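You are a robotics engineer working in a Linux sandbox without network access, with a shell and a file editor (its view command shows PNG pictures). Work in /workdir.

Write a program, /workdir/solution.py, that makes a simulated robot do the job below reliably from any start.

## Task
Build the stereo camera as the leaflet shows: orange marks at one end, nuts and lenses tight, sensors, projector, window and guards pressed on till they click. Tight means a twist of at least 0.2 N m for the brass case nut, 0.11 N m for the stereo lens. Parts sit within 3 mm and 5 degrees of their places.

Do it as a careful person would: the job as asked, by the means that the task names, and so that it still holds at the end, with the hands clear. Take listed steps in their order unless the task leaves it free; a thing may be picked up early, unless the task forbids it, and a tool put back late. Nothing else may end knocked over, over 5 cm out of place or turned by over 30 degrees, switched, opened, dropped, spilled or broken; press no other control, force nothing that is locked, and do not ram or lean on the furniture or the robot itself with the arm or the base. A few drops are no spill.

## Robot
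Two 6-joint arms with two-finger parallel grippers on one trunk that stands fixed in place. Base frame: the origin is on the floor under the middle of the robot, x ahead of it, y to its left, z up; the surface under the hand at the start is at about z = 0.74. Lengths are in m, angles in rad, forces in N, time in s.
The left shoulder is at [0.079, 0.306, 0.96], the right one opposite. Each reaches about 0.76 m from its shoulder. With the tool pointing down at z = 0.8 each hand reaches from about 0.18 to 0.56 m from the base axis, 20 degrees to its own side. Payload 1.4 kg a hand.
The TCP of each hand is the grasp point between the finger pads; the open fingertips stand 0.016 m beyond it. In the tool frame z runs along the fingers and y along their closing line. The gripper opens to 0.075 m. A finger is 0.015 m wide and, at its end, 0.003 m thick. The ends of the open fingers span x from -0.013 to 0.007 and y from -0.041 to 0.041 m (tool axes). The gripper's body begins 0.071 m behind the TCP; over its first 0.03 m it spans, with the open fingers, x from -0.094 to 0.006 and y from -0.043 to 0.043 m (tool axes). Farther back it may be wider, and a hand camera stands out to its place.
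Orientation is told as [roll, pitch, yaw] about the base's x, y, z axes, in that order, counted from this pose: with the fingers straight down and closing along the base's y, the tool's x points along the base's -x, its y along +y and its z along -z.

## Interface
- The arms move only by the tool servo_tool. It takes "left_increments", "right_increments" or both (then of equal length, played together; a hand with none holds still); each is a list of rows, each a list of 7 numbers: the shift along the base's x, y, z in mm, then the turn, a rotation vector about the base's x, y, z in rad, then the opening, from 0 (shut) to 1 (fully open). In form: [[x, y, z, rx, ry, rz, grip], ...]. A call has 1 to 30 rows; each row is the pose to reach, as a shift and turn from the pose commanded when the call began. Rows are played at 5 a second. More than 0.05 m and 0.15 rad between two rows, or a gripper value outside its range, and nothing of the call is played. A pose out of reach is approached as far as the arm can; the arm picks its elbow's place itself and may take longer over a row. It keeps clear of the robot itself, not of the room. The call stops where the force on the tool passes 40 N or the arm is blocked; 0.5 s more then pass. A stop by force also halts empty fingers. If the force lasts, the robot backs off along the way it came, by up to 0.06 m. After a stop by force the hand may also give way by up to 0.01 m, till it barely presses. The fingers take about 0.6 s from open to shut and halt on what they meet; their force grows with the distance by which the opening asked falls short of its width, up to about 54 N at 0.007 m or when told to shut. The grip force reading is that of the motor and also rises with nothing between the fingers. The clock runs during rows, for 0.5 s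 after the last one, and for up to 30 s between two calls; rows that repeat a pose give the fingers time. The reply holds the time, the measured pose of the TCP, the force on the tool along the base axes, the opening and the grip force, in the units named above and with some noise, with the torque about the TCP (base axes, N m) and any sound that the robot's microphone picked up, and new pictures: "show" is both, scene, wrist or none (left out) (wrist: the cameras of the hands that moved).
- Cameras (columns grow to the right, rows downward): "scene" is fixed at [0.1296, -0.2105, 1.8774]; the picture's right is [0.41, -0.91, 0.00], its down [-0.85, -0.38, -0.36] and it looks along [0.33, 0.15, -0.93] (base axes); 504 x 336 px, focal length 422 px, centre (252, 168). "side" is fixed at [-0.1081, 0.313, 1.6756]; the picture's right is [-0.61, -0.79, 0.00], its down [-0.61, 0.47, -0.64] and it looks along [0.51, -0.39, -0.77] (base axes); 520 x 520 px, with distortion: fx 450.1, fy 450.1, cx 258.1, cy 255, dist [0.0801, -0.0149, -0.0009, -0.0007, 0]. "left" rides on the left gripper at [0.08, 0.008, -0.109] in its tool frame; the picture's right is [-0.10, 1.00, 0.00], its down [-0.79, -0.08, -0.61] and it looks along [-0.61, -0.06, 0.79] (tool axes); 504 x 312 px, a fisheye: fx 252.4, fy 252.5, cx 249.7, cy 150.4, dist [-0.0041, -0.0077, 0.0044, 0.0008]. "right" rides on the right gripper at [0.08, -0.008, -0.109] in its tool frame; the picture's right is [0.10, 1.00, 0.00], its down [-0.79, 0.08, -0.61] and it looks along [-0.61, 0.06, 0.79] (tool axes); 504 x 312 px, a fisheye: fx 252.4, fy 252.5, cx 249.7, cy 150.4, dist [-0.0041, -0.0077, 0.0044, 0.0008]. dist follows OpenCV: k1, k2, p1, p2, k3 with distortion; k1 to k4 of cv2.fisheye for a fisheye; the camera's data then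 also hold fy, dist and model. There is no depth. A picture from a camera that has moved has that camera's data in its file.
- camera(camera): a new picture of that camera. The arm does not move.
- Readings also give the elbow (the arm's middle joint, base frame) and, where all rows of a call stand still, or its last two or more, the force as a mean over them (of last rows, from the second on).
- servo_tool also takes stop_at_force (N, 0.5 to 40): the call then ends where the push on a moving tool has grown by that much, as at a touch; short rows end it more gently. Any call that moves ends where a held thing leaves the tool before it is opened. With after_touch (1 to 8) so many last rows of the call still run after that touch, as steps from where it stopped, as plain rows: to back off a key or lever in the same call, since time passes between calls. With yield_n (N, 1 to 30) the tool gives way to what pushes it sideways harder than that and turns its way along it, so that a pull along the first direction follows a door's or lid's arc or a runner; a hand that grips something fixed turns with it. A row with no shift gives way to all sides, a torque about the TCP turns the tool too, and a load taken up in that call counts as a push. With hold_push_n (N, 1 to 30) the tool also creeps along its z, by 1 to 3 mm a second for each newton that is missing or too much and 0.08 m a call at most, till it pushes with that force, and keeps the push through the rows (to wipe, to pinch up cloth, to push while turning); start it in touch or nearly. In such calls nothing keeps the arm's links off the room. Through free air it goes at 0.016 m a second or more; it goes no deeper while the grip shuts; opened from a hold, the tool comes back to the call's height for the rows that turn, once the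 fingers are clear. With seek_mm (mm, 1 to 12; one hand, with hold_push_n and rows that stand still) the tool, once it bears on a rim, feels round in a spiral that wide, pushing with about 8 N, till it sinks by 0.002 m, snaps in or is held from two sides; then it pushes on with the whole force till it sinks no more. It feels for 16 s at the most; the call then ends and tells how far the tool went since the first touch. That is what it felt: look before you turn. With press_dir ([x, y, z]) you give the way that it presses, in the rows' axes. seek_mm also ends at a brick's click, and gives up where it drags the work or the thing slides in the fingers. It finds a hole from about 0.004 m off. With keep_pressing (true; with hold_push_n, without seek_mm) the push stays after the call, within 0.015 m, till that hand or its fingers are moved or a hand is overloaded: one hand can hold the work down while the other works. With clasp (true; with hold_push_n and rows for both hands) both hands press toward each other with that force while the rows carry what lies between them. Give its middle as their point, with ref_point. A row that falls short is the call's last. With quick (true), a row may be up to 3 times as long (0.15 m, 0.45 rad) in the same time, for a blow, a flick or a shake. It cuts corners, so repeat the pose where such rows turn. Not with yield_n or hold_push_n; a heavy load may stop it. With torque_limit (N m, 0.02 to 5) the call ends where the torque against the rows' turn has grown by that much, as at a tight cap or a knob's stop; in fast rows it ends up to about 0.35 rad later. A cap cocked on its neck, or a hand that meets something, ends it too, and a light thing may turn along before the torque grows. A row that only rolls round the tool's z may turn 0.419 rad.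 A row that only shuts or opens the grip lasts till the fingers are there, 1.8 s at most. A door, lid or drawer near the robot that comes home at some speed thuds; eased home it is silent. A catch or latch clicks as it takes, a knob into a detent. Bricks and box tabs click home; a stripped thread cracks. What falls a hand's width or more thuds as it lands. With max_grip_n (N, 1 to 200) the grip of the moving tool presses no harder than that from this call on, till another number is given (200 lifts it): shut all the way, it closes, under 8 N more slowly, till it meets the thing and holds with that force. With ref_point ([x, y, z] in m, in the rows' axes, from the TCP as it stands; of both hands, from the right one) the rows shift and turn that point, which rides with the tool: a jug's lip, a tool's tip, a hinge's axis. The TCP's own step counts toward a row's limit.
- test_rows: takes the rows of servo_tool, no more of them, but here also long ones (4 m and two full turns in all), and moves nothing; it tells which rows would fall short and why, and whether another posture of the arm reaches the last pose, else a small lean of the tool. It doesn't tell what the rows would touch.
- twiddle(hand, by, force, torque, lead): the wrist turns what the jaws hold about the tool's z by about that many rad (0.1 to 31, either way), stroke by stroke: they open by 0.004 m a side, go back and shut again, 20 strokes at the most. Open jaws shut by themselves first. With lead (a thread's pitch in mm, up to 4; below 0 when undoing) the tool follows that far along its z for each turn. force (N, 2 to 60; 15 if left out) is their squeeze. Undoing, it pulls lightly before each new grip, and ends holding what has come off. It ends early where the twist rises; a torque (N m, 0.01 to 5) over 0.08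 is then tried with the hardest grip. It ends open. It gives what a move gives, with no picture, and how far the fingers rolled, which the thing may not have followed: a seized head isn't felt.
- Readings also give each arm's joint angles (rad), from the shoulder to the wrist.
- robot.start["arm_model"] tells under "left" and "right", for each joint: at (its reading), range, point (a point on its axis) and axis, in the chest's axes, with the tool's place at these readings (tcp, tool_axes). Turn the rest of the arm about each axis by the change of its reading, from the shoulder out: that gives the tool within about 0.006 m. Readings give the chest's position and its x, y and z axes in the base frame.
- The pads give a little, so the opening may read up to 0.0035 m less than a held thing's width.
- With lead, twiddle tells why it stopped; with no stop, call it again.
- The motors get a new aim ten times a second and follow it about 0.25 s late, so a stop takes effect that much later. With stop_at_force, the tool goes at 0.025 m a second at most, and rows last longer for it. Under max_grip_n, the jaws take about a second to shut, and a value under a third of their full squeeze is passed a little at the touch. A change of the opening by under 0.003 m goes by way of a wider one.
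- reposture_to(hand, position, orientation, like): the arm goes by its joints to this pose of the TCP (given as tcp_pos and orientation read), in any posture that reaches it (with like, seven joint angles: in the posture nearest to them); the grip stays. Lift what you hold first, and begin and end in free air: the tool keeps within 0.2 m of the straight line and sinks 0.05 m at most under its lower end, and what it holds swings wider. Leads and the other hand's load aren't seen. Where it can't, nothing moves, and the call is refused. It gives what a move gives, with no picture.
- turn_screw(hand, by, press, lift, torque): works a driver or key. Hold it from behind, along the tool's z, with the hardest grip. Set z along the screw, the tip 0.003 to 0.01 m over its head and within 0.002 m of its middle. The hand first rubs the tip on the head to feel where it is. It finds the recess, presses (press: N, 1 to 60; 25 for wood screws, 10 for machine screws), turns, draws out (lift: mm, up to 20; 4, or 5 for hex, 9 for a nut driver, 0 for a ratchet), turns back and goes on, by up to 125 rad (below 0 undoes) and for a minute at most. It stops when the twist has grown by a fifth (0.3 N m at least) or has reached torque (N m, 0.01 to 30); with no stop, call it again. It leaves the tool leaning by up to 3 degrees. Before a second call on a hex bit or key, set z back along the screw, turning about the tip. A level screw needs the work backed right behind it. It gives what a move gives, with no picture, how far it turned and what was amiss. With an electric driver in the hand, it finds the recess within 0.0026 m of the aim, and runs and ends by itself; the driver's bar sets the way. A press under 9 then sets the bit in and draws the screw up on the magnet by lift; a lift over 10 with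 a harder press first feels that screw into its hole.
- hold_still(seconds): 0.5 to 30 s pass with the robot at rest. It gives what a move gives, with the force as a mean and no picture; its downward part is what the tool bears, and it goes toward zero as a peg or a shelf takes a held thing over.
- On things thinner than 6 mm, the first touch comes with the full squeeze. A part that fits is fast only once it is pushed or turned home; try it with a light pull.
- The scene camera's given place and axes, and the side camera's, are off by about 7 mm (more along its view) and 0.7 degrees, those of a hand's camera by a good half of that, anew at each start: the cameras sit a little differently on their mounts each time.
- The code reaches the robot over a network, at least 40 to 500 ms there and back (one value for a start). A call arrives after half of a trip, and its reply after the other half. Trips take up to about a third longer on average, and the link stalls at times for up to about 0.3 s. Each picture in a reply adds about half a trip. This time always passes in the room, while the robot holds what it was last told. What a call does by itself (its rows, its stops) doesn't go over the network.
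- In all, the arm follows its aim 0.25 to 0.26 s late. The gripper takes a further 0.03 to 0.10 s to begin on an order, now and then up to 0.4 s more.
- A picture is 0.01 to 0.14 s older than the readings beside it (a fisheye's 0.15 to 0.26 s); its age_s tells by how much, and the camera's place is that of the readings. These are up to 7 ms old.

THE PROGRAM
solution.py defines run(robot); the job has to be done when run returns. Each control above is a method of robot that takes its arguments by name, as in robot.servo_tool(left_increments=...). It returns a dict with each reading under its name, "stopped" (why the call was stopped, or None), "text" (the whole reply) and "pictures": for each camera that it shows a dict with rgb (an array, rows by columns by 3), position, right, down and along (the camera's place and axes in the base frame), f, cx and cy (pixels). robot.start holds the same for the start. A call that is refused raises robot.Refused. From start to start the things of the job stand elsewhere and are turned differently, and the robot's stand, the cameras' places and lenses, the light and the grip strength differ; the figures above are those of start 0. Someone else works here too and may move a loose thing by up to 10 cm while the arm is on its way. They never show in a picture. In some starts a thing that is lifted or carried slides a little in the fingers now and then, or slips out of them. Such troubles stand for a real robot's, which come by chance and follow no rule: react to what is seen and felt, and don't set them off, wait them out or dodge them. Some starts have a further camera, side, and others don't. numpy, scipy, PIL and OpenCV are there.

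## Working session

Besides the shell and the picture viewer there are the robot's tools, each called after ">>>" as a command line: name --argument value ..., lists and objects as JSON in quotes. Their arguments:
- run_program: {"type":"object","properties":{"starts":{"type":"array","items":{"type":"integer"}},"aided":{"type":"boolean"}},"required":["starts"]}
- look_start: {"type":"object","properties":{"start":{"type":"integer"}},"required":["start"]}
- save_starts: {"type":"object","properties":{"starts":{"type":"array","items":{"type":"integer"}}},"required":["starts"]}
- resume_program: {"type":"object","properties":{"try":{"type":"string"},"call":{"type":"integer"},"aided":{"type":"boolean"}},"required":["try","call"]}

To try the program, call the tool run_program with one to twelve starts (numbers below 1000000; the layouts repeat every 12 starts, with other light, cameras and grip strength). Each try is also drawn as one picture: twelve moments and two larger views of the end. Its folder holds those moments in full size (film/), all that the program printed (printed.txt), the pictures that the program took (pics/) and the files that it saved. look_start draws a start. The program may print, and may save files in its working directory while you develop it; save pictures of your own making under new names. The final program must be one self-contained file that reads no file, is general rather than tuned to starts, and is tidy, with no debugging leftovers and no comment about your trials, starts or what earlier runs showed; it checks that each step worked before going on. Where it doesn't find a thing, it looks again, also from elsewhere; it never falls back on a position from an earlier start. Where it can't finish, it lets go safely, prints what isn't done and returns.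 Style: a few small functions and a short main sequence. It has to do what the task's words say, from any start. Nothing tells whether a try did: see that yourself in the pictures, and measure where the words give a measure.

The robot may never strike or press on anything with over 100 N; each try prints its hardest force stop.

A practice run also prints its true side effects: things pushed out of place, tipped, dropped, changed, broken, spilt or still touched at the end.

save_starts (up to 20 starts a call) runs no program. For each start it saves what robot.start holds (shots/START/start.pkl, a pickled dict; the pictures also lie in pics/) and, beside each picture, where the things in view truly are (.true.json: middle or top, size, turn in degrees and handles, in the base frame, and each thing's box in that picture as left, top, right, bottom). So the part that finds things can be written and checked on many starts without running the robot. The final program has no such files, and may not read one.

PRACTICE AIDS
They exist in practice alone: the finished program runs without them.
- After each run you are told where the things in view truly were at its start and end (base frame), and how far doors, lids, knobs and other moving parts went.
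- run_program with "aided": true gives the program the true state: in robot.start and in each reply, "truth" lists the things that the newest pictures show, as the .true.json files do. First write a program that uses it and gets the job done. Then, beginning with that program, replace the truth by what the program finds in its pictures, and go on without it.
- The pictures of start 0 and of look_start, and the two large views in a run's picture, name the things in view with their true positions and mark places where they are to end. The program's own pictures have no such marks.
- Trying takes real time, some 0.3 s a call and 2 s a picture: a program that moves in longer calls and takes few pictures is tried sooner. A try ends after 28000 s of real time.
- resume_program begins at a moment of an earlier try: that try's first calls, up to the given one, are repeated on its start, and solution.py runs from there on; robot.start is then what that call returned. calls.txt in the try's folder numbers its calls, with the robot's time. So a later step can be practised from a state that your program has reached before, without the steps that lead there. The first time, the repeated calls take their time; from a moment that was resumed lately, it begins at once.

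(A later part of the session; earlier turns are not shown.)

```bash
cd /workdir; cat dev/src/h_job.py
```

```text
# ---------------------------------------------------------------- picking up and setting down

STOP_YAWS = {"board": range(0, 360, 15), "shell": range(0, 360, 15), "sensor": [0, 30, 60]}


def straddle(cell, arm, thing, tool):
    """Brings the open fingers down round a thing from above it, to the pose that tool() gives."""
    top = apply(thing.pose, thing.model.outline)[:, 2].max() - apply(tool(), FINGER)[:, 2].min()

    def over(up):
        return shifted(tool(), UP * up)

    arm.glide(over(top + 0.012), rest=3, look=True)
    if cell.look(arm).get(thing) == 0 and thing.parent is None:
        cell.forget(thing)
        raise Moved(f"the {thing.kind} is no longer where it lay")
    arm.settle(lambda: over(top + 0.006), 1.5 * MM)
    arm.nudge(difference(arm.pose, over(0.005)))
    arm.nudge(difference(arm.pose, over(0)), rest=3, look=True)
    cell.look(arm)
    arm.settle(tool, 2 * MM, 2)
    if np.linalg.norm(apply(arm.pose, PAD) - apply(tool(), PAD)) > 7 * MM:
        raise Trouble(f"the fingers don't get round the {thing.kind}")


def pick_up(cell, carry):
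    """Takes a loose thing and lifts it."""
    _, thing, arm, grip, taking, leaving = carry
    planned, arm.opening = thing.position, min(FULL_OPENING, grip.width + 16 * MM)
    cell.visit(arm, shifted(thing.pose @ taking, UP * HOVER))
    if not cell.scan(arm).get(thing) or thing not in cell.things:
        cell.forget(thing)
        raise Moved(f"the {thing.kind} is no longer where it lay")
    tool, others = thing.pose @ taking, cell.others(thing)
    if np.linalg.norm(thing.position - planned) > 0.02 or clearance(hand_points(grip.width + 5 * MM), tool, others) < 0:
        raise Moved(f"the {thing.kind} doesn't lie as it seemed to")
    arm.opening = min(FULL_OPENING, roomy_opening(tool, grip.width, others))
    straddle(cell, arm, thing, lambda: thing.pose @ taking)
    arm.set_opening(0, 3, max_grip_n=200)
    if abs(arm.width + MM - grip.width) > 3 * MM:
        arm.set_opening(grip.width + 16 * MM, 2)
        cell.forget(thing)
        raise Trouble(f"the fingers didn't close on the {thing.kind}")
    arm.hold(thing, taking, leaving)
    arm.glide(shifted(arm.pose, UP * 0.04), speed=0.07, rest=3, look=True)
    cell.look(arm)


def let_go(cell, arm):
    """Opens round the held thing, which then counts as loose, and lifts the hand clear."""
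    thing, opening = arm.held, roomy_opening(arm.pose, arm.held_width + MM, cell.others(arm.held))
    arm.held = None
    arm.glide(arm.pose, rest=1)
    thing.hand_to(None)
    arm.set_opening(opening, 3)
    arm.glide(shifted(arm.pose, UP * 0.05), rest=3, look=True)


def set_down(cell, arm, place):
    """Puts the held thing on the table."""
    thing = arm.held

    def over(up):
        return shifted(place, UP * up) @ inverse(thing.local)

    cell.visit(arm, over(HOVER))
    cell.scan(arm)
    if min(clearance(thing.model.footprint, place, cell.others(thing)) - 5 * MM,
           clearance(hand_points(arm.width), over(0), cell.others(thing)) + MM) < 0:
        raise Moved("something lies where the part was to be set down")
    arm.glide(over(0.015), rest=3, look=True)
    cell.look(arm)
    arm.glide(over(0), speed=0.04, push=2.5, rest=3)
    let_go(cell, arm)
    thing.put(None, slid(place, thing.pose), on_table(3, 30, place))
    if cell.look(arm).get(thing) == 0:
        cell.forget(thing)
        cell.fallen.add(thing.kind)


def put_aside(cell, arm):
    """Sets the held thing down at a near free place."""
    thing = arm.held
    quarters = np.argmin([(thing.model.resting(k) @ inverse(thing.local))[2, 2] for k in range(3)]) if thing.kind in cell.fallen else 0
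    for _ in range(3):
        places = cell.free_places(thing, range(0, 360, 15), quarters)
        tools = places @ inverse(thing.local)
        value = merit(arm, tools, arm.held_width + 12 * MM, cell.others(thing)) - np.linalg.norm(tools[:, :3, 3] - arm.pose[:3, 3], axis=1)
        with contextlib.suppress(Moved):
            return set_down(cell, arm, places[value.argmax()])
    raise Trouble("there is no place to set the part down")


def way_up(cell, holds):
    """Where to carry a fallen part to have it a quarter turn nearer to upright, or first to where that can be done."""
    goals, stops = (cell.free_places(holds.thing, range(0, 360, 30) if k == 1 else [0], k, 0.05)
                    for k in holds.thing.quarters - np.array([1, 0]))
    last = holds.rate(goals, 12 * MM, holds.obstacles)[0]
    value = np.minimum(holds.first, last).max(0)
    if value.max() > 0.25:
        return goals[np.argmax(value + 0.2 * last.max(0) - holds.detour(goals))]
    return holds.stopover(stops, last.max(1, keepdims=True))[1]


def next_carry(cell, seat):
    """The best way to take a part toward its seat, and the place on the table where it has to stop, if any."""
    things = cell.loose(seat.step.kind)
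    things = [thing for thing in things if seat.is_under(thing)] or [thing for thing in things if not thing.quarters] or things
    options = [Holds(cell.arms, thing, cell.others(thing)) for thing in things]
    carry, holds = max(((holds.carry(*holds.rate_seat(seat)), holds) for holds in options), key=lambda pair: pair[0].merit)
    if carry.thing.quarters:
        place = way_up(cell, holds)
    elif carry.merit < 0.3:
        value, place = holds.stopover(cell.free_places(carry.thing, STOP_YAWS.get(seat.step.kind, [0])), holds.rate_seat(seat)[0])
        place = place if value > carry.merit + 0.15 else None
    else:
        place = None
    return (carry, None) if place is None else (holds.carry(*holds.rate_place(place)), place)


def fetch(cell, seat):
    """Gets a part into a hand that can take it to the seat, by way of stops on the table if need be."""
    kind = seat.step.kind
    for _ in range(10):
        cell.survey(lambda: cell.loose(kind), cell.scan)
        if not cell.loose(kind):
            raise Trouble(f"no {kind} is to be seen")
        carry, place = next_carry(cell, seat)
        if carry.merit < -0.3:
            cell.forget(carry.thing)
            raise Trouble(f"the {kind} is out of reach")
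        try:
            pick_up(cell, carry)
            if place is None:
                return carry.arm
            set_down(cell, carry.arm, place)
        except Moved:
            cell.fallen.add(kind)
            free_hands(cell)
    raise Trouble(f"the {kind} can't be picked up")


def free_hands(cell):
    for arm in cell.arms:
        if arm.held:
            with contextlib.suppress(Slipped):
                put_aside(cell, arm)
        for thing in cell.things[:]:
            if thing.parent is arm:
                cell.forget(thing)


# ---------------------------------------------------------------- fitting a part

# A part's seat lies at x and z on its base; on the way down the part has to pass rims this high above it (mm).
Step = collections.namedtuple("Step", "kind base x z rims turns clicks torque", defaults=([0], False, None))
WIGGLE, SWEEP = [0, 0.12, -0.12, 0], np.arange(-0.85, 0.9, 0.14)
STEPS = [
    Step("board", "plate", 0, 17.3, [42.7]),
    *[Step("sensor", "board", e * LENS_X, 1.7, [5.6], [0, 0.05, -0.05, 0], True) for e in ENDS],
    Step("projector", "board", 0, 1.7, [5.6], SWEEP, True),
    *[Step("spacer", "plate", e * STUD_X, 19.3, [40.7], WIGGLE) for e in ENDS],
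    Step("shell", "plate", 0, 14.3, [20]),
    *[Step("nut", "plate", e * STUD_X, 44.5, [15.5], WIGGLE, torque=0.2) for e in ENDS],
    *[Step("lens", "shell", e * LENS_X, 32.6, [5.4], WIGGLE, torque=0.11) for e in ENDS],
    Step("window", "shell", 0, 25.7, [4.8], WIGGLE, True),
    *[Step("guard", "shell", e * LENS_X, 30.5, [41, 7.5], WIGGLE, True) for e in ENDS],
]
THREAD_LENGTH = {"nut": 5.3 * MM, "lens": 2.6 * MM}
# Tries to get past a rim: how far beside the seat to aim (mm), and how hard to land (N).
LANDINGS = [(0, 0, 3), (0, 0, 5), (0, 0, 8), (1.2, 0, 6), (-1.2, 0, 6), (0, 1.2, 6), (0, -1.2, 6)]
SEAT_VIEWS = np.array([[-0.04, 0.04, 0.14, -0.2, 0.2], [-0.03, 0.05, 0.11, -0.8, 0.35]])  # from the seat


class Seat:
    """The place of one step's part on what is built so far."""

    def __init__(self, cell, step):
        self.step, self.base, self.long = step, cell.the(step.base), step.kind in LONG_KINDS
        self.local, self.thread = upright([step.x * MM, 0, step.z * MM]), THREAD_LENGTH.get(step.kind, 0)
        self.holes = np.array([[e * STUD_X * MM, 0, 0] for e in ENDS]) * self.long
        self.hover = HOVER + 0.012 * self.long

    @property
    def pose(self):
        return self.base.pose @ self.local

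    def offsets(self, thing):
        """How far the thing's holes are from their places."""
        return apply(inverse(self.pose) @ thing.pose, self.holes) - self.holes

    def height(self, thing):
        return self.offsets(thing)[:, 2].max()

    def is_under(self, thing):
        return np.abs(self.offsets(thing)[:, :2]).max() < 0.015

    def tool(self, thing, up, turn=0.0, aside=(0, 0)):
        """Where the hand holds the thing this high over the seat."""
        return self.pose @ upright([*aside, up], turn) @ inverse(thing.local)

    def assume(self, thing, up):
        """Takes the thing to sit this high over the seat, within the play that it has there."""
        thing.put(self.base, shifted(self.local, UP * up), spread([0.7, 0.7, 0.3], [2, 2, 6 if self.long else 30]))


def try_entry(cell, arm, seat, rim, turns, aside, push):
    """Lines the held part up just over a rim, lands it, and twists it there. Returns whether it sank in."""
    thing, goal = arm.held, lambda up: seat.tool(thing, rim + up, turns[0], aside)
    arm.glide(goal(0.008))
    arm.glide(goal(0.003), rest=3, look=True)
    cell.look(arm)
    arm.settle(lambda: goal(0.004), MM if seat.long else 0.6 * MM, 7, apply(thing.local, seat.holes))
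    start = seat.offsets(thing)[:, 2].mean()
    bias = difference(arm.command_for(goal(start - rim)), arm.command) * [1, 1, 0, 1, 1, 1]

    def command(up, turn, force):
        return stepped(arm.command_for(seat.tool(thing, up, turn, aside), force), bias)

    path = [command(up, turns[0], 0) for up in np.linspace(start, rim - MM, 4)[1:]]
    path += [command(rim - MM, turns[0], force) for force in range(1, push + 1)]
    for turn in [*turns[1:], None]:
        arm.play(path + path[-1:] * 2, look=True)
        cell.look(arm)
        if seat.height(thing) < rim - 1.8 * MM or arm.clicked:
            return True
        if turn is not None:
            bias[:2] += 0.6 * (apply(seat.pose, [*aside, 0]) - thing.position)[:2]
            path = straight(arm.command, command(rim - MM, turn, 0.8 * push), 1, 0.06)
    return False


def push_home(cell, arm, seat):
    """Slides the entered part down and presses it, harder and harder if it is to click. Returns whether it is home."""
    thing, clicks = arm.held, seat.step.clicks
    turn = 0 if seat.long or thing.kind == "sensor" else yaw_of(inverse(seat.pose) @ thing.pose)
    if seat.height(thing) > seat.thread + 0.006:
        arm.glide(seat.tool(thing, seat.thread + 0.002, turn), speed=0.03)
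    for push in (5, 8, 12, 16, 20) if clicks else (2.5, 5):
        arm.glide(seat.tool(thing, seat.thread, turn), speed=0.04, push=push, rest=3, look=True)
        cell.look(arm)
        home = arm.clicked if clicks else seat.height(thing) < seat.thread + (3.5 if seat.long else 2.2) * MM
        if home or arm.adrift:
            break
    if not arm.adrift:
        arm.glide(seat.tool(thing, max(seat.thread, seat.height(thing)), turn), speed=0.06, push=2, rest=1)
    return home


def hover_over(cell, arm, seat):
    """Holds the part over its seat. Where it hides all that is built, the hand first looks past it."""
    cell.visit(arm, seat.tool(arm.held, seat.hover))
    found = cell.look(arm)
    if not found.get(seat.base) and not found.get(cell.the("plate")):
        arm.glide(shifted(seat.tool(arm.held, seat.hover), [-0.06, 0, 0]), rest=3, look=True)
        cell.look(arm)
        arm.glide(seat.tool(arm.held, seat.hover), rest=2)


def insert(cell, arm, seat):
    """Brings the held part onto its seat."""
    thing, rims = arm.held, [rim * MM for rim in seat.step.rims]
    turns = [turn for turn in seat.step.turns if abs(turn) < 0.3 or ease(arm, seat.tool(thing, rims[0] + 0.008, turn)) > 0]
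    hover_over(cell, arm, seat)
    arm.clicked, misfits = False, 0
    for count, (x, y, push) in enumerate(LANDINGS):
        aside, push = np.array([x, y]) * MM * (1.6 if seat.long else 1), min(push, 4 if seat.long else 8)
        if arm.adrift:
            rims = [rim * MM for rim in seat.step.rims]
            hover_over(cell, arm, seat)
        while try_entry(cell, arm, seat, rims[0], turns, aside, push):
            if len(rims) > 1:
                rims.pop(0)
            elif push_home(cell, arm, seat):
                return
            else:
                misfits += 1
                break
        if misfits > 1 or count > 1 and len(turns) < len(seat.step.turns):
            break
        turns.reverse()
    raise Trouble(f"the {thing.kind} doesn't go onto its seat")


def screw_down(cell, thing, seat, torque):
    """Turns a nut or lens, stroke by stroke, until it resists with this torque. Returns how far the hand turned it."""
    arm, tilt, first, last = widest_stroke(cell.arms, thing.kind, seat.pose[:3, 3], cell.others(thing))
    grip, turned = GRIPS[thing.kind][0], 0.0

    def at(yaw):
        return shifted(grip.tool(yaw, tilt), thing.position - UP * min(0, seat.height(thing)))

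    arm.opening = grip.width + 9 * MM
    cell.visit(arm, shifted(at(first), UP * (thing.model.height - grip.tips + 0.015)))
    cell.look(arm)
    straddle(cell, arm, thing, lambda: at(first))
    while turned < 60:
        arm.set_opening(0, 1, max_grip_n=50 if thing.kind == "nut" else 35)
        yaws = np.linspace(first, last, 1 + math.ceil((first - last) / 0.135))
        if abs(arm.width + MM - grip.width) < 4 * MM:
            arm.follow(map(at, yaws[1:]), push=3 if turned < 5 else 1.5, rest=1, torque_limit=torque)
        turned += first - stance_of(arm.hand, arm.pose)[3]
        thing.loosen(spread([0.1, 0.1, 1], 1))
        slipped = abs(arm.width + MM - grip.width) > 4 * MM
        if slipped or arm.adrift:
            arm.set_opening(grip.width + 9 * MM, 2, max_grip_n=200)
            if slipped:
                raise Trouble(f"the fingers didn't hold the {thing.kind}")
            return turned
        arm.glide(arm.pose)
        arm.opening = grip.width + 9 * MM
        arm.play([arm.command] + [arm.command_for(at(yaw)) for yaw in [*yaws[::-2], first, first]], quick=True, look=True, max_grip_n=200)
        cell.look(arm)
        arm.settle(lambda: at(first), 3 * MM, 2)
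    raise Trouble(f"the {thing.kind} turns without getting tight")


def tighten(cell, thing, seat):
    """Screws the part down until, taken anew, it hardly yields to well over its torque."""
    for _ in range(5):
        if screw_down(cell, thing, seat, seat.step.torque + 0.1) < 0.7 and seat.height(thing) < 2.5 * MM:
            return seat.assume(thing, 0)
    raise Trouble(f"the {thing.kind} doesn't get tight")


def is_seated(cell, arm, thing, seat, least=0.0):
    """Whether the part is seen on its seat, by at least this score. In doubt, the hand looks from other sides."""
    for view in [None] * (not seat.long) + list(SEAT_VIEWS):
        seat.assume(thing, seat.thread)
        found = cell.look(arm) if view is None else cell.view_from(arm, shifted(mirrored(arm, view), seat.pose[:3, 3]), cell.look)
        if (found.get(thing) or 0) > least and np.abs(seat.offsets(thing) - UP * seat.thread).max() < 2.5 * MM:
            seat.assume(thing, seat.thread)
            return True
    thing.hand_to(None)
    if (found.get(thing) or 0) <= least:
        cell.forget(thing)
    return False


def place_part(cell, seat):
    """Fetches a part and leaves it on its seat."""
    arm = fetch(cell, seat)
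    thing, least = arm.held, 0.0
    try:
        insert(cell, arm, seat)
        let_go(cell, arm)
    except Slipped:
        if not seat.is_under(thing):
            raise
        least = 0.75
    if not is_seated(cell, arm, thing, seat, least):
        raise Trouble(f"the {thing.kind} doesn't sit on its seat")
    if seat.step.clicks and not arm.clicked:
        thing.hand_to(None)
        raise Trouble(f"the {thing.kind} hasn't clicked")
    thing.fast = True
    return thing


def persist(cell, kind, action, *arguments):
    """Does something, and after a mishap begins it anew with empty hands, in another way if there is one."""
    for arm in cell.arms:
        arm.mishaps.clear()
    for tries_left in range(5, -1, -1):
        try:
            free_hands(cell)
            return action(cell, *arguments)
        except Trouble as trouble:
            cell.fallen.add(kind)
            if not isinstance(trouble, Slipped):
                cell.busy.mishaps.append(cell.busy.pose)
            if not tries_left:
                raise


def fit(cell, step):
    """Carries out one step of the leaflet."""
    seat = Seat(cell, step)
    thing = persist(cell, step.kind, place_part, seat)
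    if step.torque:
        persist(cell, step.kind, tighten, thing, seat)


def run(robot):
    cell, steps = Cell(robot), list(STEPS)
    try:
        persist(cell, "plate", Cell.get_bearings)
        while steps:
            fit(cell, steps[0])
            steps.pop(0)
    except (Trouble, robot.Refused) as trouble:
        print(f"Stopped, as {trouble}. Not fitted: {', '.join(step.kind for step in steps)}.")
    with contextlib.suppress(Trouble, robot.Refused):
        free_hands(cell)
        for arm in cell.arms:
            cell.park(arm)
```

```bash
cd /workdir; cat dev/src/a_geometry.py dev/src/b_shapes.py dev/src/c_vision.py
```

```text
"""Builds the stereo camera of the leaflet with two soft arms, guided by their hand cameras."""
import collections
import contextlib
import itertools
import math

import cv2
import numpy as np
from scipy.linalg import block_diag
from scipy.spatial.transform import Rotation

MM = 0.001
TABLE_Z = 0.74
SIDE = {"left": 1, "right": -1}
UP = np.array([0.0, 0.0, 1.0])
FULL_OPENING = 0.075


class Trouble(Exception):
    """Something didn't work out; another try may mend it."""


class Moved(Trouble):
    """Things don't lie as they were believed to."""


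class Slipped(Trouble):
    """A held part has left the fingers."""


# ---------------------------------------------------------------- poses

def rotation(vector):
    return cv2.Rodrigues(np.asarray(vector, float))[0]


def rotation_vector(R):
    return Rotation.from_matrix(R).as_rotvec()


def pose(R, position):
    T = np.eye(4)
    T[:3, :3], T[:3, 3] = R, position
    return T


def upright(position, yaw=0.0):
    return pose(rotation(UP * yaw), position)


def shifted(T, shift):
    T = T.copy()
    T[..., :3, 3] += shift
    return T


def inverse(T):
    return pose(T[:3, :3].T, -T[:3, :3].T @ T[:3, 3])


def apply(T, points):
    return np.asarray(points) @ T[:3, :3].T + T[:3, 3]


def twist(step):
    return pose(rotation(step[3:]), step[:3])


def untwist(T):
    return np.r_[T[:3, 3], rotation_vector(T[:3, :3])]


def adjoint(T):
    """Carries a small motion (shift, turn) from T's own frame to the outer one."""
    R = T[:3, :3]
    return np.block([[R, np.cross(T[:3, 3], R.T).T], [np.zeros((3, 3)), R]])


def yaw_of(T):
    return math.atan2(T[1, 0], T[0, 0])


def lean_of(T):
    return math.acos(np.clip(T[2, 2], -1, 1))


def wrapped(angle, period=2 * math.pi):
    return (angle + period / 2) % period - period / 2


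def difference(A, B):
    """The shift and turn, in the base's axes, that lead from pose A to pose B."""
    return np.r_[B[:3, 3] - A[:3, 3], rotation_vector(B[:3, :3] @ A[:3, :3].T)]


def stepped(T, step):
    return pose(rotation(step[3:]) @ T[:3, :3], T[:3, 3] + step[:3])


def slid(T, toward):
    """The pose that comes nearest to another by sliding and turning on the level."""
    return stepped(T, difference(T, toward) * [1, 1, 0, 0, 0, 1])


def tool_pose(position, yaw, tilt):
    """Fingers down, then tilted away from the hand camera about their level closing line."""
    yaw, tilt = np.broadcast_arrays(yaw, tilt)
    c, s, ct, st = np.cos(yaw), np.sin(yaw), np.cos(tilt), np.sin(tilt)
    T = np.zeros(yaw.shape + (4, 4))
    T[..., :3, 0] = np.stack([-c * ct, -s * ct, -st], -1)
    T[..., :3, 1] = np.stack([-s, c, 0 * c], -1)
    T[..., :3, 2] = np.stack([c * st, s * st, -ct], -1)
    T[..., 3, 3] = 1
    return shifted(T, position)


# ---------------------------------------------------------------- the arms' kinematics

JOINT_LOW = np.array([-2.56, -1.51, 0.33, -1.51, 0.06, -2.03])
JOINT_HIGH = np.array([3.0, 2.04, 3.03, 1.51, 3.08, 2.03])
JOINT_MARGIN = np.array([0.1, 0.1, 0, 0.16, 0.1, 0.1])  # by this much a joint may meet its end before it reads so
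JOINT_HOME = np.array([0, 0, 1, 1, 1, 0]) * math.pi / 2
JOINT_POINTS = np.array([[0, 0, 0], [20, 0, 0], [20, 0, 264], [265, 0, 324], [265, 0, 250], [265, 0, 250]]) * MM
UPPER_ARM, FOREARM, STRAIGHT_ELBOW = 0.264, math.hypot(0.245, 0.06), math.atan2(0.06, 0.245)
TOOL_DOWN = np.diag([-1.0, 1.0, -1.0])


def shoulder(hand):
    return np.array([0.06, 0.3 * SIDE[hand], 0.96])


def bearing(hand, position):
    """The direction in which the arm reaches out to a position."""
    offset = position - shoulder(hand)
    return math.atan2(offset[1], offset[0])


def forward(hand, joints):
    """The tool's pose, and the small motion that each joint gives it."""
    side = SIDE[hand]
    axes = np.array([[0, 0, -side], [0, 1, 0], [0, 1, 0], [0, 1, 0], [side, 0, 0], [0, 0, side]], float)
    T, points, turned_axes = upright(shoulder(hand)), [], []
    for point, axis, angle in zip(JOINT_POINTS, axes, joints - JOINT_HOME):
        points.append(apply(T, point))
        turned_axes.append(T[:3, :3] @ axis)
        R = rotation(axis * angle)
        T = T @ pose(R, point - R @ point)
    return T @ pose(TOOL_DOWN, [0.221, 0, 0.0837]), np.hstack([np.cross(points, turned_axes), turned_axes]).T


def backward(hand, T):
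    """Joint angles for one or many tool poses; the elbow is straight where they lie too far."""
    side, x, z = SIDE[hand], T[..., :3, 0], T[..., :3, 2]
    wrist = T[..., :3, 3] - 0.1663 * z - 0.044 * x - shoulder(hand)
    swing = np.arctan2(wrist[..., 1], wrist[..., 0])
    c, s = np.cos(swing), np.sin(swing)
    tilt = np.arctan2(z[..., 0] * c + z[..., 1] * s, -z[..., 2])
    out = wrist[..., 0] * c + wrist[..., 1] * s - 0.02 - 0.074 * np.sin(tilt)
    up = wrist[..., 2] + 0.074 * np.cos(tilt)
    cosine = (out ** 2 + up ** 2 - UPPER_ARM ** 2 - FOREARM ** 2) / (2 * UPPER_ARM * FOREARM)
    bend = np.arccos(np.clip(cosine, -1, 1))
    lift = np.arctan2(out, up) - np.arctan2(FOREARM * np.sin(bend), UPPER_ARM + FOREARM * np.cos(bend))
    elbow = bend + STRAIGHT_ELBOW
    sway = math.pi / 2 + side * np.arcsin(np.clip(z[..., 1] * c - z[..., 0] * s, -1, 1))
    sway_axis = np.stack([c * np.cos(tilt), s * np.cos(tilt), np.sin(tilt)], -1)
    roll = side * np.arctan2((np.cross(sway_axis, x) * z).sum(-1), -(sway_axis * x).sum(-1))
    return np.stack([-side * swing, lift, elbow, math.pi - tilt - lift - elbow, sway, roll], -1)


# ---------------------------------------------------------------- what the things look like

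TABLE_GREY, BEIGE, BLACK, LILAC = (165, 165, 165), (215, 212, 200), (45, 45, 48), (135, 135, 165)
ORANGE, GREEN, BLUE, RED = (225, 110, 50), (45, 110, 60), (20, 70, 140), (205, 40, 35)
GOLD, CREAM, STEEL, WHITE = (200, 160, 55), (205, 198, 175), (180, 180, 180), (200, 200, 195)
STUD_X, LENS_X, SINK_X = 116, 62, 30


def box(x, y, half_x, half_y, bottom, top, colour, edges="tbs"):
    """Sizes in mm; edges names those worth looking for: top, bottom, sides."""
    return False, (x, y, half_x, half_y, bottom, top), colour, edges


def cylinder(x, radius, bottom, top, colour, edges="tbs"):
    return True, (x, 0, radius, radius, bottom, top), colour, edges


def disc(x, radius, height, colour):
    return cylinder(x, radius, height, height + 0.05, colour, "t")


class Model:
    """A thing as upright boxes and cylinders, with the origin in the middle of its foot."""

    def __init__(self, *shapes):
        rounds, sizes, colours, self.edge_kinds = zip(*shapes)
        self.round, self.colour = np.array(rounds), np.array(colours, float)
        self.middle, self.half, self.heights = np.split(np.array(sizes) * MM, 3, axis=1)
        self.extent = (np.abs(self.middle) + self.half).max(0)
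        self.height = self.heights.max()
        self.radius = math.hypot(*self.extent, self.height / 2)
        self.rims = [self._rim(i) for i in range(len(shapes))]
        self.outline = np.array([[*point, z] for (rim, _), heights in zip(self.rims, self.heights) for point in rim[::4] for z in heights])
        levels = [MM] if self.extent[0] > 0.1 else [MM, self.height]
        self.footprint = np.array(list(itertools.product(*(np.linspace(-e, e, int(e / 0.006) + 2) for e in self.extent), levels)))

    def middle_at(self, T):
        return apply(T, UP * self.height / 2)

    def resting(self, quarters, yaw=0.0):
        """Its pose over the origin when it stands (0), lies on its side (1) or is upside down (2)."""
        R = rotation(UP * yaw) @ rotation([0, quarters * math.pi / 2, 0])
        return pose(R, UP * (self.extent[0] if quarters == 1 else self.height / 2) - R @ UP * self.height / 2)

    def _rim(self, i):
        half = self.half[i]
        if self.round[i]:
            angles = np.linspace(0, 2 * math.pi, max(16, int(half[0] * 4700)), endpoint=False)
            c, s = np.cos(angles), np.sin(angles)
            return self.middle[i] + half * np.c_[c, s], np.c_[-s, c]
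        points, directions = [], []
        for along, sign in itertools.product(np.eye(2), (-1, 1)):
            length = half @ along
            steps = np.linspace(-1, 1, int(np.clip(length / MM, 3, 60))) * max(length - 1.5 * MM, length / 2)
            points.append(self.middle[i] + np.outer(steps, along) + sign * half * (1 - along))
            directions.append(np.tile(along, (len(steps), 1)))
        return np.vstack(points), np.vstack(directions)

    def _posts(self, i, eye):
        if not self.round[i]:
            return self.middle[i] + self.half[i] * np.array([[1, 1], [1, -1], [-1, 1], [-1, -1]])
        x, y = eye[:2] - self.middle[i]
        angles = math.atan2(y, x) + np.array([1, -1]) * math.acos(min(1, self.half[i, 0] / math.hypot(x, y, 1e-9)))
        return self.middle[i] + self.half[i] * np.c_[np.cos(angles), np.sin(angles)]

    def edges(self, eye):
        """Points on the edges, the edges' directions and the shapes that they belong to."""
        rows = []
        for i, (kinds, (bottom, top), (rim, along)) in enumerate(zip(self.edge_kinds, self.heights, self.rims)):
            ones = np.ones(len(rim))
            rows += [np.c_[rim, z * ones, along, 0 * ones, i * ones] for k, z in (("t", top), ("b", bottom)) if k in kinds]
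            if "s" in kinds:
                levels = np.linspace(bottom, top, max(2, int((top - bottom) * 750)) + 2)[1:-1]
                rows.append([[*post, z, *UP, i] for post in self._posts(i, eye) for z in levels])
        rows = np.vstack(rows)
        return rows[:, :3], rows[:, 3:6], rows[:, 6].astype(int)

    def cast(self, eye, rays):
        """For each ray the depth (9 for a miss), the shape, whether on its side, and the colour hit."""
        rays = np.where(np.abs(rays) < 1e-9, 1e-9, rays)
        low, high = ((z - eye[2]) / rays[:, 2:] for z in self.heights.T)
        offset = self.middle - eye[:2]
        (mid_x, span_x), (mid_y, span_y) = (
            (offset[:, k] / rays[:, k, None], self.half[:, k] / np.abs(rays[:, k, None])) for k in (0, 1))
        flat, toward = (rays[:, :2] ** 2).sum(1, keepdims=True), rays[:, :2] @ offset.T
        square = toward ** 2 - flat * ((offset ** 2).sum(1) - self.half[:, 0] ** 2)
        root = np.sqrt(np.maximum(square, 0))
        enter = np.where(self.round, np.where(square > 0, (toward - root) / flat, 9), np.maximum(mid_x - span_x, mid_y - span_y))
        leave = np.where(self.round, (toward + root) / flat, np.minimum(mid_x + span_x, mid_y + span_y))
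        depth = np.maximum(enter, np.minimum(low, high))
        depth = np.where((depth > 0) & (depth <= np.minimum(leave, np.maximum(low, high))), depth, 9)
        first = np.arange(len(rays)), depth.argmin(1)
        hit = depth[first] < 9
        on_side = hit & (enter[first] == depth[first])
        colour = np.where(hit[:, None], self.colour[first[1]] * np.where(on_side, 0.7, 1)[:, None], TABLE_GREY)
        return depth[first], np.where(hit, first[1], -1), on_side, colour

    def distance(self, points):
        """How far points lie from the thing; below zero inside it."""
        offset = np.abs(points[..., None, :2] - self.middle)
        beside = np.where(self.round, np.hypot(offset[..., 0], offset[..., 1]) - self.half[:, 0], (offset - self.half).max(-1))
        z = points[..., None, 2]
        return np.maximum(beside, np.maximum(z - self.heights[:, 1], self.heights[:, 0] - z)).min(-1)


ENDS = (-1, 1)
LONG_KINDS = ("plate", "shell", "board")
CORNERS = list(itertools.product(ENDS, ENDS))
MODELS = {
    "plate": Model(
        box(0, 0, 153.6, 39.5, 0, 6, BEIGE, "t"), box(0, 0, 132, 28, 6.4, 14.3, BLACK),
        box(0, 0, 94.8, 13.75, 14.3, 17.3, LILAC, "t"), box(-105.1, 0, 6.75, 23.8, 14.3, 14.5, ORANGE, "t"),
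        *[cylinder(e * STUD_X, 6.6, 14.3, 17.1, STEEL, "t") for e in ENDS],
        *[cylinder(e * STUD_X, 3, 17.1, 60, (130, 130, 130), "s") for e in ENDS],
        *[box(e * 123.5, f * 32.3, 9, 3.3, 6, 12.2, BEIGE, "t") for e, f in CORNERS],
        *[box(e * 136.4, f * 26, 3.3, 9.6, 6, 12.2, BEIGE, "t") for e, f in CORNERS]),
    "board": Model(
        box(0, 0, 125, 22, 0.8, 2, GREEN, "tb"), box(-102.8, 0, 6.4, 22, 2, 2.1, ORANGE, "t"),
        *[box(x, 0, half, half, 2, 7.3, CREAM, "t") for x, half in ((0, 7.6), (-LENS_X, 5.6), (LENS_X, 5.6))],
        *[box(e * SINK_X, 0, 7.8, 14, 2, 18, (125, 125, 128), "s") for e in ENDS]),
    "shell": Model(
        box(0, 0, 132, 28, 1, 30.5, BLUE), box(-96.5, 0, 6.4, 24.7, 30.5, 30.7, ORANGE, "t"),
        *[cylinder(e * LENS_X, 17.4, 30.5, 38, STEEL, "t") for e in ENDS],
        *[disc(e * LENS_X, 12.9, 38, (50, 60, 80)) for e in ENDS]),
    "sensor": Model(
        box(0, 0, 13.8, 13.8, 0, 14.5, BLACK), box(0, 0, 8.9, 8.9, 14.5, 16.1, GOLD, "t"),
        box(0, 0, 6.5, 6.5, 16.1, 16.2, (70, 135, 140), "t")),
    "projector": Model(cylinder(0, 14.3, 0, 16.1, RED), cylinder(0, 8.2, 16.1, 18.7, RED, "t"), disc(0, 5.9, 19.1, (60, 60, 60))),
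    "spacer": Model(cylinder(0, 6.9, 0, 20.9, WHITE), disc(0, 3.6, 20.9, (70, 68, 60))),
    "nut": Model(cylinder(0, 11.8, 5.3, 14.7, GOLD), cylinder(0, 8.3, 0, 5.3, GOLD, "bs"), disc(0, 3.2, 14.7, (90, 65, 15))),
    "window": Model(cylinder(0, 14, 4.8, 16, BLACK), cylinder(0, 8.7, 0, 4.8, BLACK, "bs"), disc(0, 13, 16.8, (130, 90, 95))),
    "lens": Model(cylinder(0, 15, 5.7, 39, BLACK), cylinder(0, 11.5, 0, 5.7, (110, 110, 110), "bs"), disc(0, 13.8, 39.5, (95, 95, 105))),
    "guard": Model(
        cylinder(0, 21, 0, 45.2, (200, 200, 200), "bs"), cylinder(0, 21, 45.2, 47.9, (55, 55, 55), "tb"),
        disc(0, 14.5, 48.1, (100, 100, 100))),
}

# One finger's outline in the tool frame, y counted from its pad: down the outer side, round the tip, up the inner side.
FINGER = np.array([
    [6.6, 16.5, -32.8], [6.7, 10.2, -17.7], [6.6, 7.5, -10.7], [6.6, 4.7, 5.4], [6.8, 2.6, 16], [6, 0, 16],
    [-4.1, 0, 15.8], [-15.1, 0, 4.4], [-24.9, 0.5, -6.5], [-44.6, 1.8, -28.3]]) * MM
PAD = np.array([-2.5, 0, 10]) * MM  # where the pads bear
FINGER_ROOT = np.array([[-90, 2, -71], [6.6, 0, -75], [6.6, 30, -75], [6.6, 29, -58]]) * MM


def on_both_fingers(points, opening):
    one = points + [0, opening / 2, 0]
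    return np.stack([one, one * [1, -1, 1]])


# ---------------------------------------------------------------- pictures

# Edge points of a model, their pixels and normals, the colour step across them, and whether that may be reversed.
Edges = collections.namedtuple("Edges", "points pixels normals contrast either_way")


class Picture:
    """One picture with its lens, and a mask of where the hand's own fingers are in the way."""

    def __init__(self, data, camera):
        self.rgb, self.camera, self.lens = data["rgb"], camera, data.get("dist")
        self.fisheye = data.get("model") == "fisheye"
        self.focal, self.centre = np.array([data["f"], data.get("fy", data["f"])]), np.array([data["cx"], data["cy"]])
        self.light = cv2.GaussianBlur((self.rgb / np.float32(160)) ** 2, (0, 0), 0.6)
        self.hidden = np.zeros(self.rgb.shape[:2], np.uint8)

    def _spread(self, value):
        """The lens's radial distortion at an angle (fisheye) or a radius."""
        k, square = self.lens, value ** 2
        if k is None:
            return 1.0
        return 1 + square * (k[0] + square * (k[1] + square * (k[2] + square * k[3] if self.fisheye else k[4])))

    def project(self, points):
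        """Pixels of points that are given in the camera's frame."""
        radius = np.hypot(points[..., :1], points[..., 1:2]) + 1e-12
        angle = np.arctan2(radius, points[..., 2:])
        value = angle if self.fisheye else np.tan(np.minimum(angle, 1.0))
        return points[..., :2] / radius * value * self._spread(value) * self.focal + self.centre

    def rays(self, pixels):
        flat = (np.asarray(pixels, float) - self.centre) / self.focal
        value = radius = np.linalg.norm(flat, axis=-1, keepdims=True) + 1e-12
        for _ in range(5):
            value = radius / self._spread(value)
        angle = value if self.fisheye else np.arctan(value)
        return np.concatenate([flat / radius * np.sin(angle), np.cos(angle)], -1)

    def hide_fingers(self, opening):
        tool = inverse(self.camera.local)
        for outline in on_both_fingers(np.vstack([FINGER, FINGER_ROOT]), opening):
            ring = np.linspace(outline, np.roll(outline, 1, 0), 6).reshape(-1, 3)
            cv2.fillConvexPoly(self.hidden, cv2.convexHull(self.project(apply(tool, ring)).round().astype(np.int32)), 1)
        self.hidden[235:, 130:370] = 1
        self.hidden = cv2.dilate(self.hidden, np.ones((5, 5)))

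    def shows(self, pixels):
        rows, columns = self.hidden.shape
        x, y = pixels.round().astype(int).T
        inside = (x > 3) & (x < columns - 4) & (y > 3) & (y < rows - 4)
        return inside & (self.hidden[y * inside, x * inside] == 0)

    def normals(self, T, points, directions):
        pixels = self.project(apply(T, points))
        along = self.project(apply(T, points + directions * 1e-4)) - pixels
        return pixels, along[:, ::-1] * [-1, 1] / (np.linalg.norm(along, axis=1, keepdims=True) + 1e-12)

    def sensitivity(self, T, points):
        """The points' pixels, and how these move with a small motion of the thing at T."""
        pixels = self.project(apply(T, points))
        return pixels, np.stack([self.project(apply(T @ twist(e * 1e-5), points)) - pixels for e in np.eye(6)], -1) / 1e-5

    def find_edges(self, edges, reach):
        """Along each normal, the offset and strength of the nearest step of the expected colour."""
        steps = np.arange(-reach - 1, reach + 1.01, 0.5)
        places = (edges.pixels[:, None] + steps[:, None] * edges.normals[:, None]).astype(np.float32)
        profile = cv2.remap(self.light, places, None, cv2.INTER_CUBIC, borderMode=cv2.BORDER_REPLICATE)
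        profile = 80 * (profile * edges.contrast[:, None] / np.sqrt(np.abs(profile.mean((1, 2), keepdims=True)) + 0.02)).sum(2)
        slope, steps = profile[:, 2:] - profile[:, :-2], steps[2:-2]
        slope[edges.either_way] = np.abs(slope[edges.either_way])
        before, here, after = slope[:, :-2], slope[:, 1:-1], slope[:, 2:]
        merit = np.where((here >= before) & (here > after) & (here > 4), np.sqrt(np.abs(here)) * np.exp(-(steps / reach) ** 2), 0)
        best = np.arange(len(merit)), merit.argmax(1)
        fraction = (before - after)[best] / np.minimum((before - 2 * here + after)[best], -1e-6)
        return steps[best[1]] + np.clip(fraction / 4, -0.5, 0.5), here[best] * (merit[best] > 0)

    def search(self, edges, reach, turns):
        """The edges' pixels after the shift and turn that lay them best on the picture."""
        _, pixels, normals, contrast, either_way = edges
        smooth = cv2.GaussianBlur(self.rgb.astype(np.float32), (0, 0), 1.2)
        gradient = np.stack([cv2.Sobel(smooth, -1, 1, 0, scale=1 / 8), cv2.Sobel(smooth, -1, 0, 1, scale=1 / 8)], 2)
        gradient[self.hidden > 0] = 0
        some = np.linspace(0, len(pixels) - 1, min(len(pixels), 200)).astype(int)
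        grid = np.arange(-reach, reach + 0.1, 2)
        shifts, middle = np.stack(np.meshgrid(grid, grid), -1).reshape(-1, 1, 2), pixels.mean(0)
        best_score, best = -1, pixels
        for turn in turns:
            R = rotation(UP * turn)[:2, :2]
            turned, across = (pixels - middle) @ R.T + middle, normals[some] @ R.T
            x, y = np.moveaxis((turned[some] + shifts).round().astype(int).clip(0, np.array(smooth.shape[1::-1]) - 1), -1, 0)
            gx, gy = np.einsum("snkc,nc->ksn", gradient[y, x], contrast[some].astype(np.float32))
            edge = gx * across[:, 0] + gy * across[:, 1]
            edge = np.maximum(np.where(either_way[some], np.abs(edge), edge) - np.abs(gx * across[:, 1] - gy * across[:, 0]), 0)
            scores = (edge / (edge + 6)).mean(1)
            if scores.max() > best_score:
                best_score, best = scores.max(), turned + shifts[scores.argmax()]
        return best


def visible_edges(picture, model, T, others):
    """The model's edges that show with some contrast when it is at T in the camera's frame."""
    eye = inverse(T)[:3, 3]
    points, directions, owners = model.edges(eye)
    pixels, normals = picture.normals(T, points, directions)
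    points, directions, pixels, normals, owners = (a[picture.shows(pixels)] for a in (points, directions, pixels, normals, owners))
    rays = picture.rays(pixels + np.array([-0.15, 0.15, -1.6, 1.6])[:, None, None] * normals).reshape(-1, 3) @ T[:3, :3]
    depth, shape, on_side, colour = model.cast(eye, rays)
    for other, relative in others:
        other_depth, _, _, other_colour = other.cast(apply(relative, eye), rays @ relative[:3, :3].T)
        nearer = other_depth < depth
        depth[nearer], shape[nearer], on_side[nearer], colour[nearer] = other_depth[nearer], -1, False, other_colour[nearer]
    depth, shape, on_side, colour = (a.reshape(4, len(points), *a.shape[1:]) for a in (depth, shape, on_side, colour))
    step = colour[1] - colour[0]
    size = np.linalg.norm(step, axis=1)
    keep = ((size > 30) & (shape[:2] == owners).any(0)
            & (depth[:2].min(0) > np.linalg.norm(points - eye, axis=1) - 2 * MM - 4 * MM * directions[:, 2])
            & (np.linalg.norm(colour[2:] - colour[:2], axis=2).max(0) < 0.45 * size))
    hue = step[keep] - 0.5 * step[keep].mean(1, keepdims=True)
    return Edges(points[keep], pixels[keep], normals[keep], hue / np.linalg.norm(hue, axis=1, keepdims=True), size[keep] < 100)


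def finger_edges(picture, opening, T):
    """The same for the two dark fingers of the hand that carries the camera."""
    counts = [10, 10, 8, 8, 3, 4, 6, 8, 10]
    outline = np.vstack([np.linspace(a, b, n + 2)[1:-1] for a, b, n in zip(FINGER, FINGER[1:], counts)])
    directions = on_both_fingers(np.repeat(np.diff(FINGER, axis=0), counts, 0), 0) * [[[1]], [[-1]]]
    points = on_both_fingers(outline, opening).reshape(-1, 3)
    pixels, normals = picture.normals(T, points, directions.reshape(-1, 3))
    return Edges(points, pixels, normals, np.full(points.shape, 3 ** -0.5), np.zeros(len(points), bool))


class Match:
    """Lays a thing's edges on a picture, starting from an expected pose in the camera with this covariance."""

    def __init__(self, picture, edges_at, expected, covariance):
        self.picture, self.edges_at, self.expected, self.prior = picture, edges_at, expected, np.linalg.inv(covariance)
        self.T, self.count, self.score = expected, 0, 0.0
        edges = edges_at(expected)
        points, pixels = edges[:2]
        self.in_view = len(points)
        if self.in_view < 12:
            return
        motion = picture.sensitivity(expected, points)[1]
        doubt, twisting = (np.sqrt(np.einsum("nki,ij,nkj->n", m, covariance, m).mean()) for m in (motion, motion - motion.mean(0)))
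        if doubt > 2.5:
            turn = min(0.1, 1.5 * twisting / np.linalg.norm(pixels.std(0)))
            turns = np.linspace(-turn, turn, 1 + 2 * min(3, int(turn * pixels.std(0).max() / 1.5))) * (turn * pixels.std(0).max() > 1.5)
            self._shift_onto(points, picture.search(edges, min(2 * round(doubt + 1), 40), turns))
        for reach in (4, 3, 2, 1.5, 1.5)[0 if doubt > 2.5 else 1:]:
            self._snap(reach)
        if doubt > 2.5 and self.score < 0.85 and self.in_view > 150:
            first = vars(self).copy()
            for reach in (8, 6, 4, 3, 2, 1.5, 1.5):
                self._snap(reach)
            if self.count < 1.15 * first["count"] or self.score < first["score"] + 0.08:
                vars(self).update(first)

    def _solve(self, motion, misses, weights):
        self.information, pull = (motion.T * weights) @ motion, (motion.T * weights) @ misses
        step = np.linalg.solve(self.information + self.prior, pull - self.prior @ untwist(inverse(self.expected) @ self.T))
        self.T, self.pull = self.T @ twist(step), pull - self.information @ step

    def _shift_onto(self, points, targets):
        for _ in range(2):
            pixels, motion = self.picture.sensitivity(self.T, points)
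            self._solve(motion.reshape(-1, 6), (targets - pixels).ravel(), 2 / len(points))

    def _snap(self, reach):
        edges = self.edges_at(self.T)
        points, pixels, normals = edges[:3]
        if len(points) < 12:
            self.count, self.score = 0, 0.0
            return
        offsets, strength = self.picture.find_edges(edges, reach)
        targets = pixels + offsets[:, None] * normals
        for _ in range(3):
            pixels, motion = self.picture.sensitivity(self.T, points)
            misses = ((targets - pixels) * normals).sum(1)
            weights = 4 * strength / (strength + 10) / (1 + (misses / (0.3 * reach)) ** 2) ** (1 if reach > 2 else 2)
            self._solve((motion * normals[:, :, None]).sum(1), misses, weights)
        self.pixels, self.agrees = pixels, (strength > 0) & (np.abs(misses) < 0.8)
        self.points = points[self.agrees]
        self.count, self.score = self.agrees.sum(), self.agrees.mean()
```

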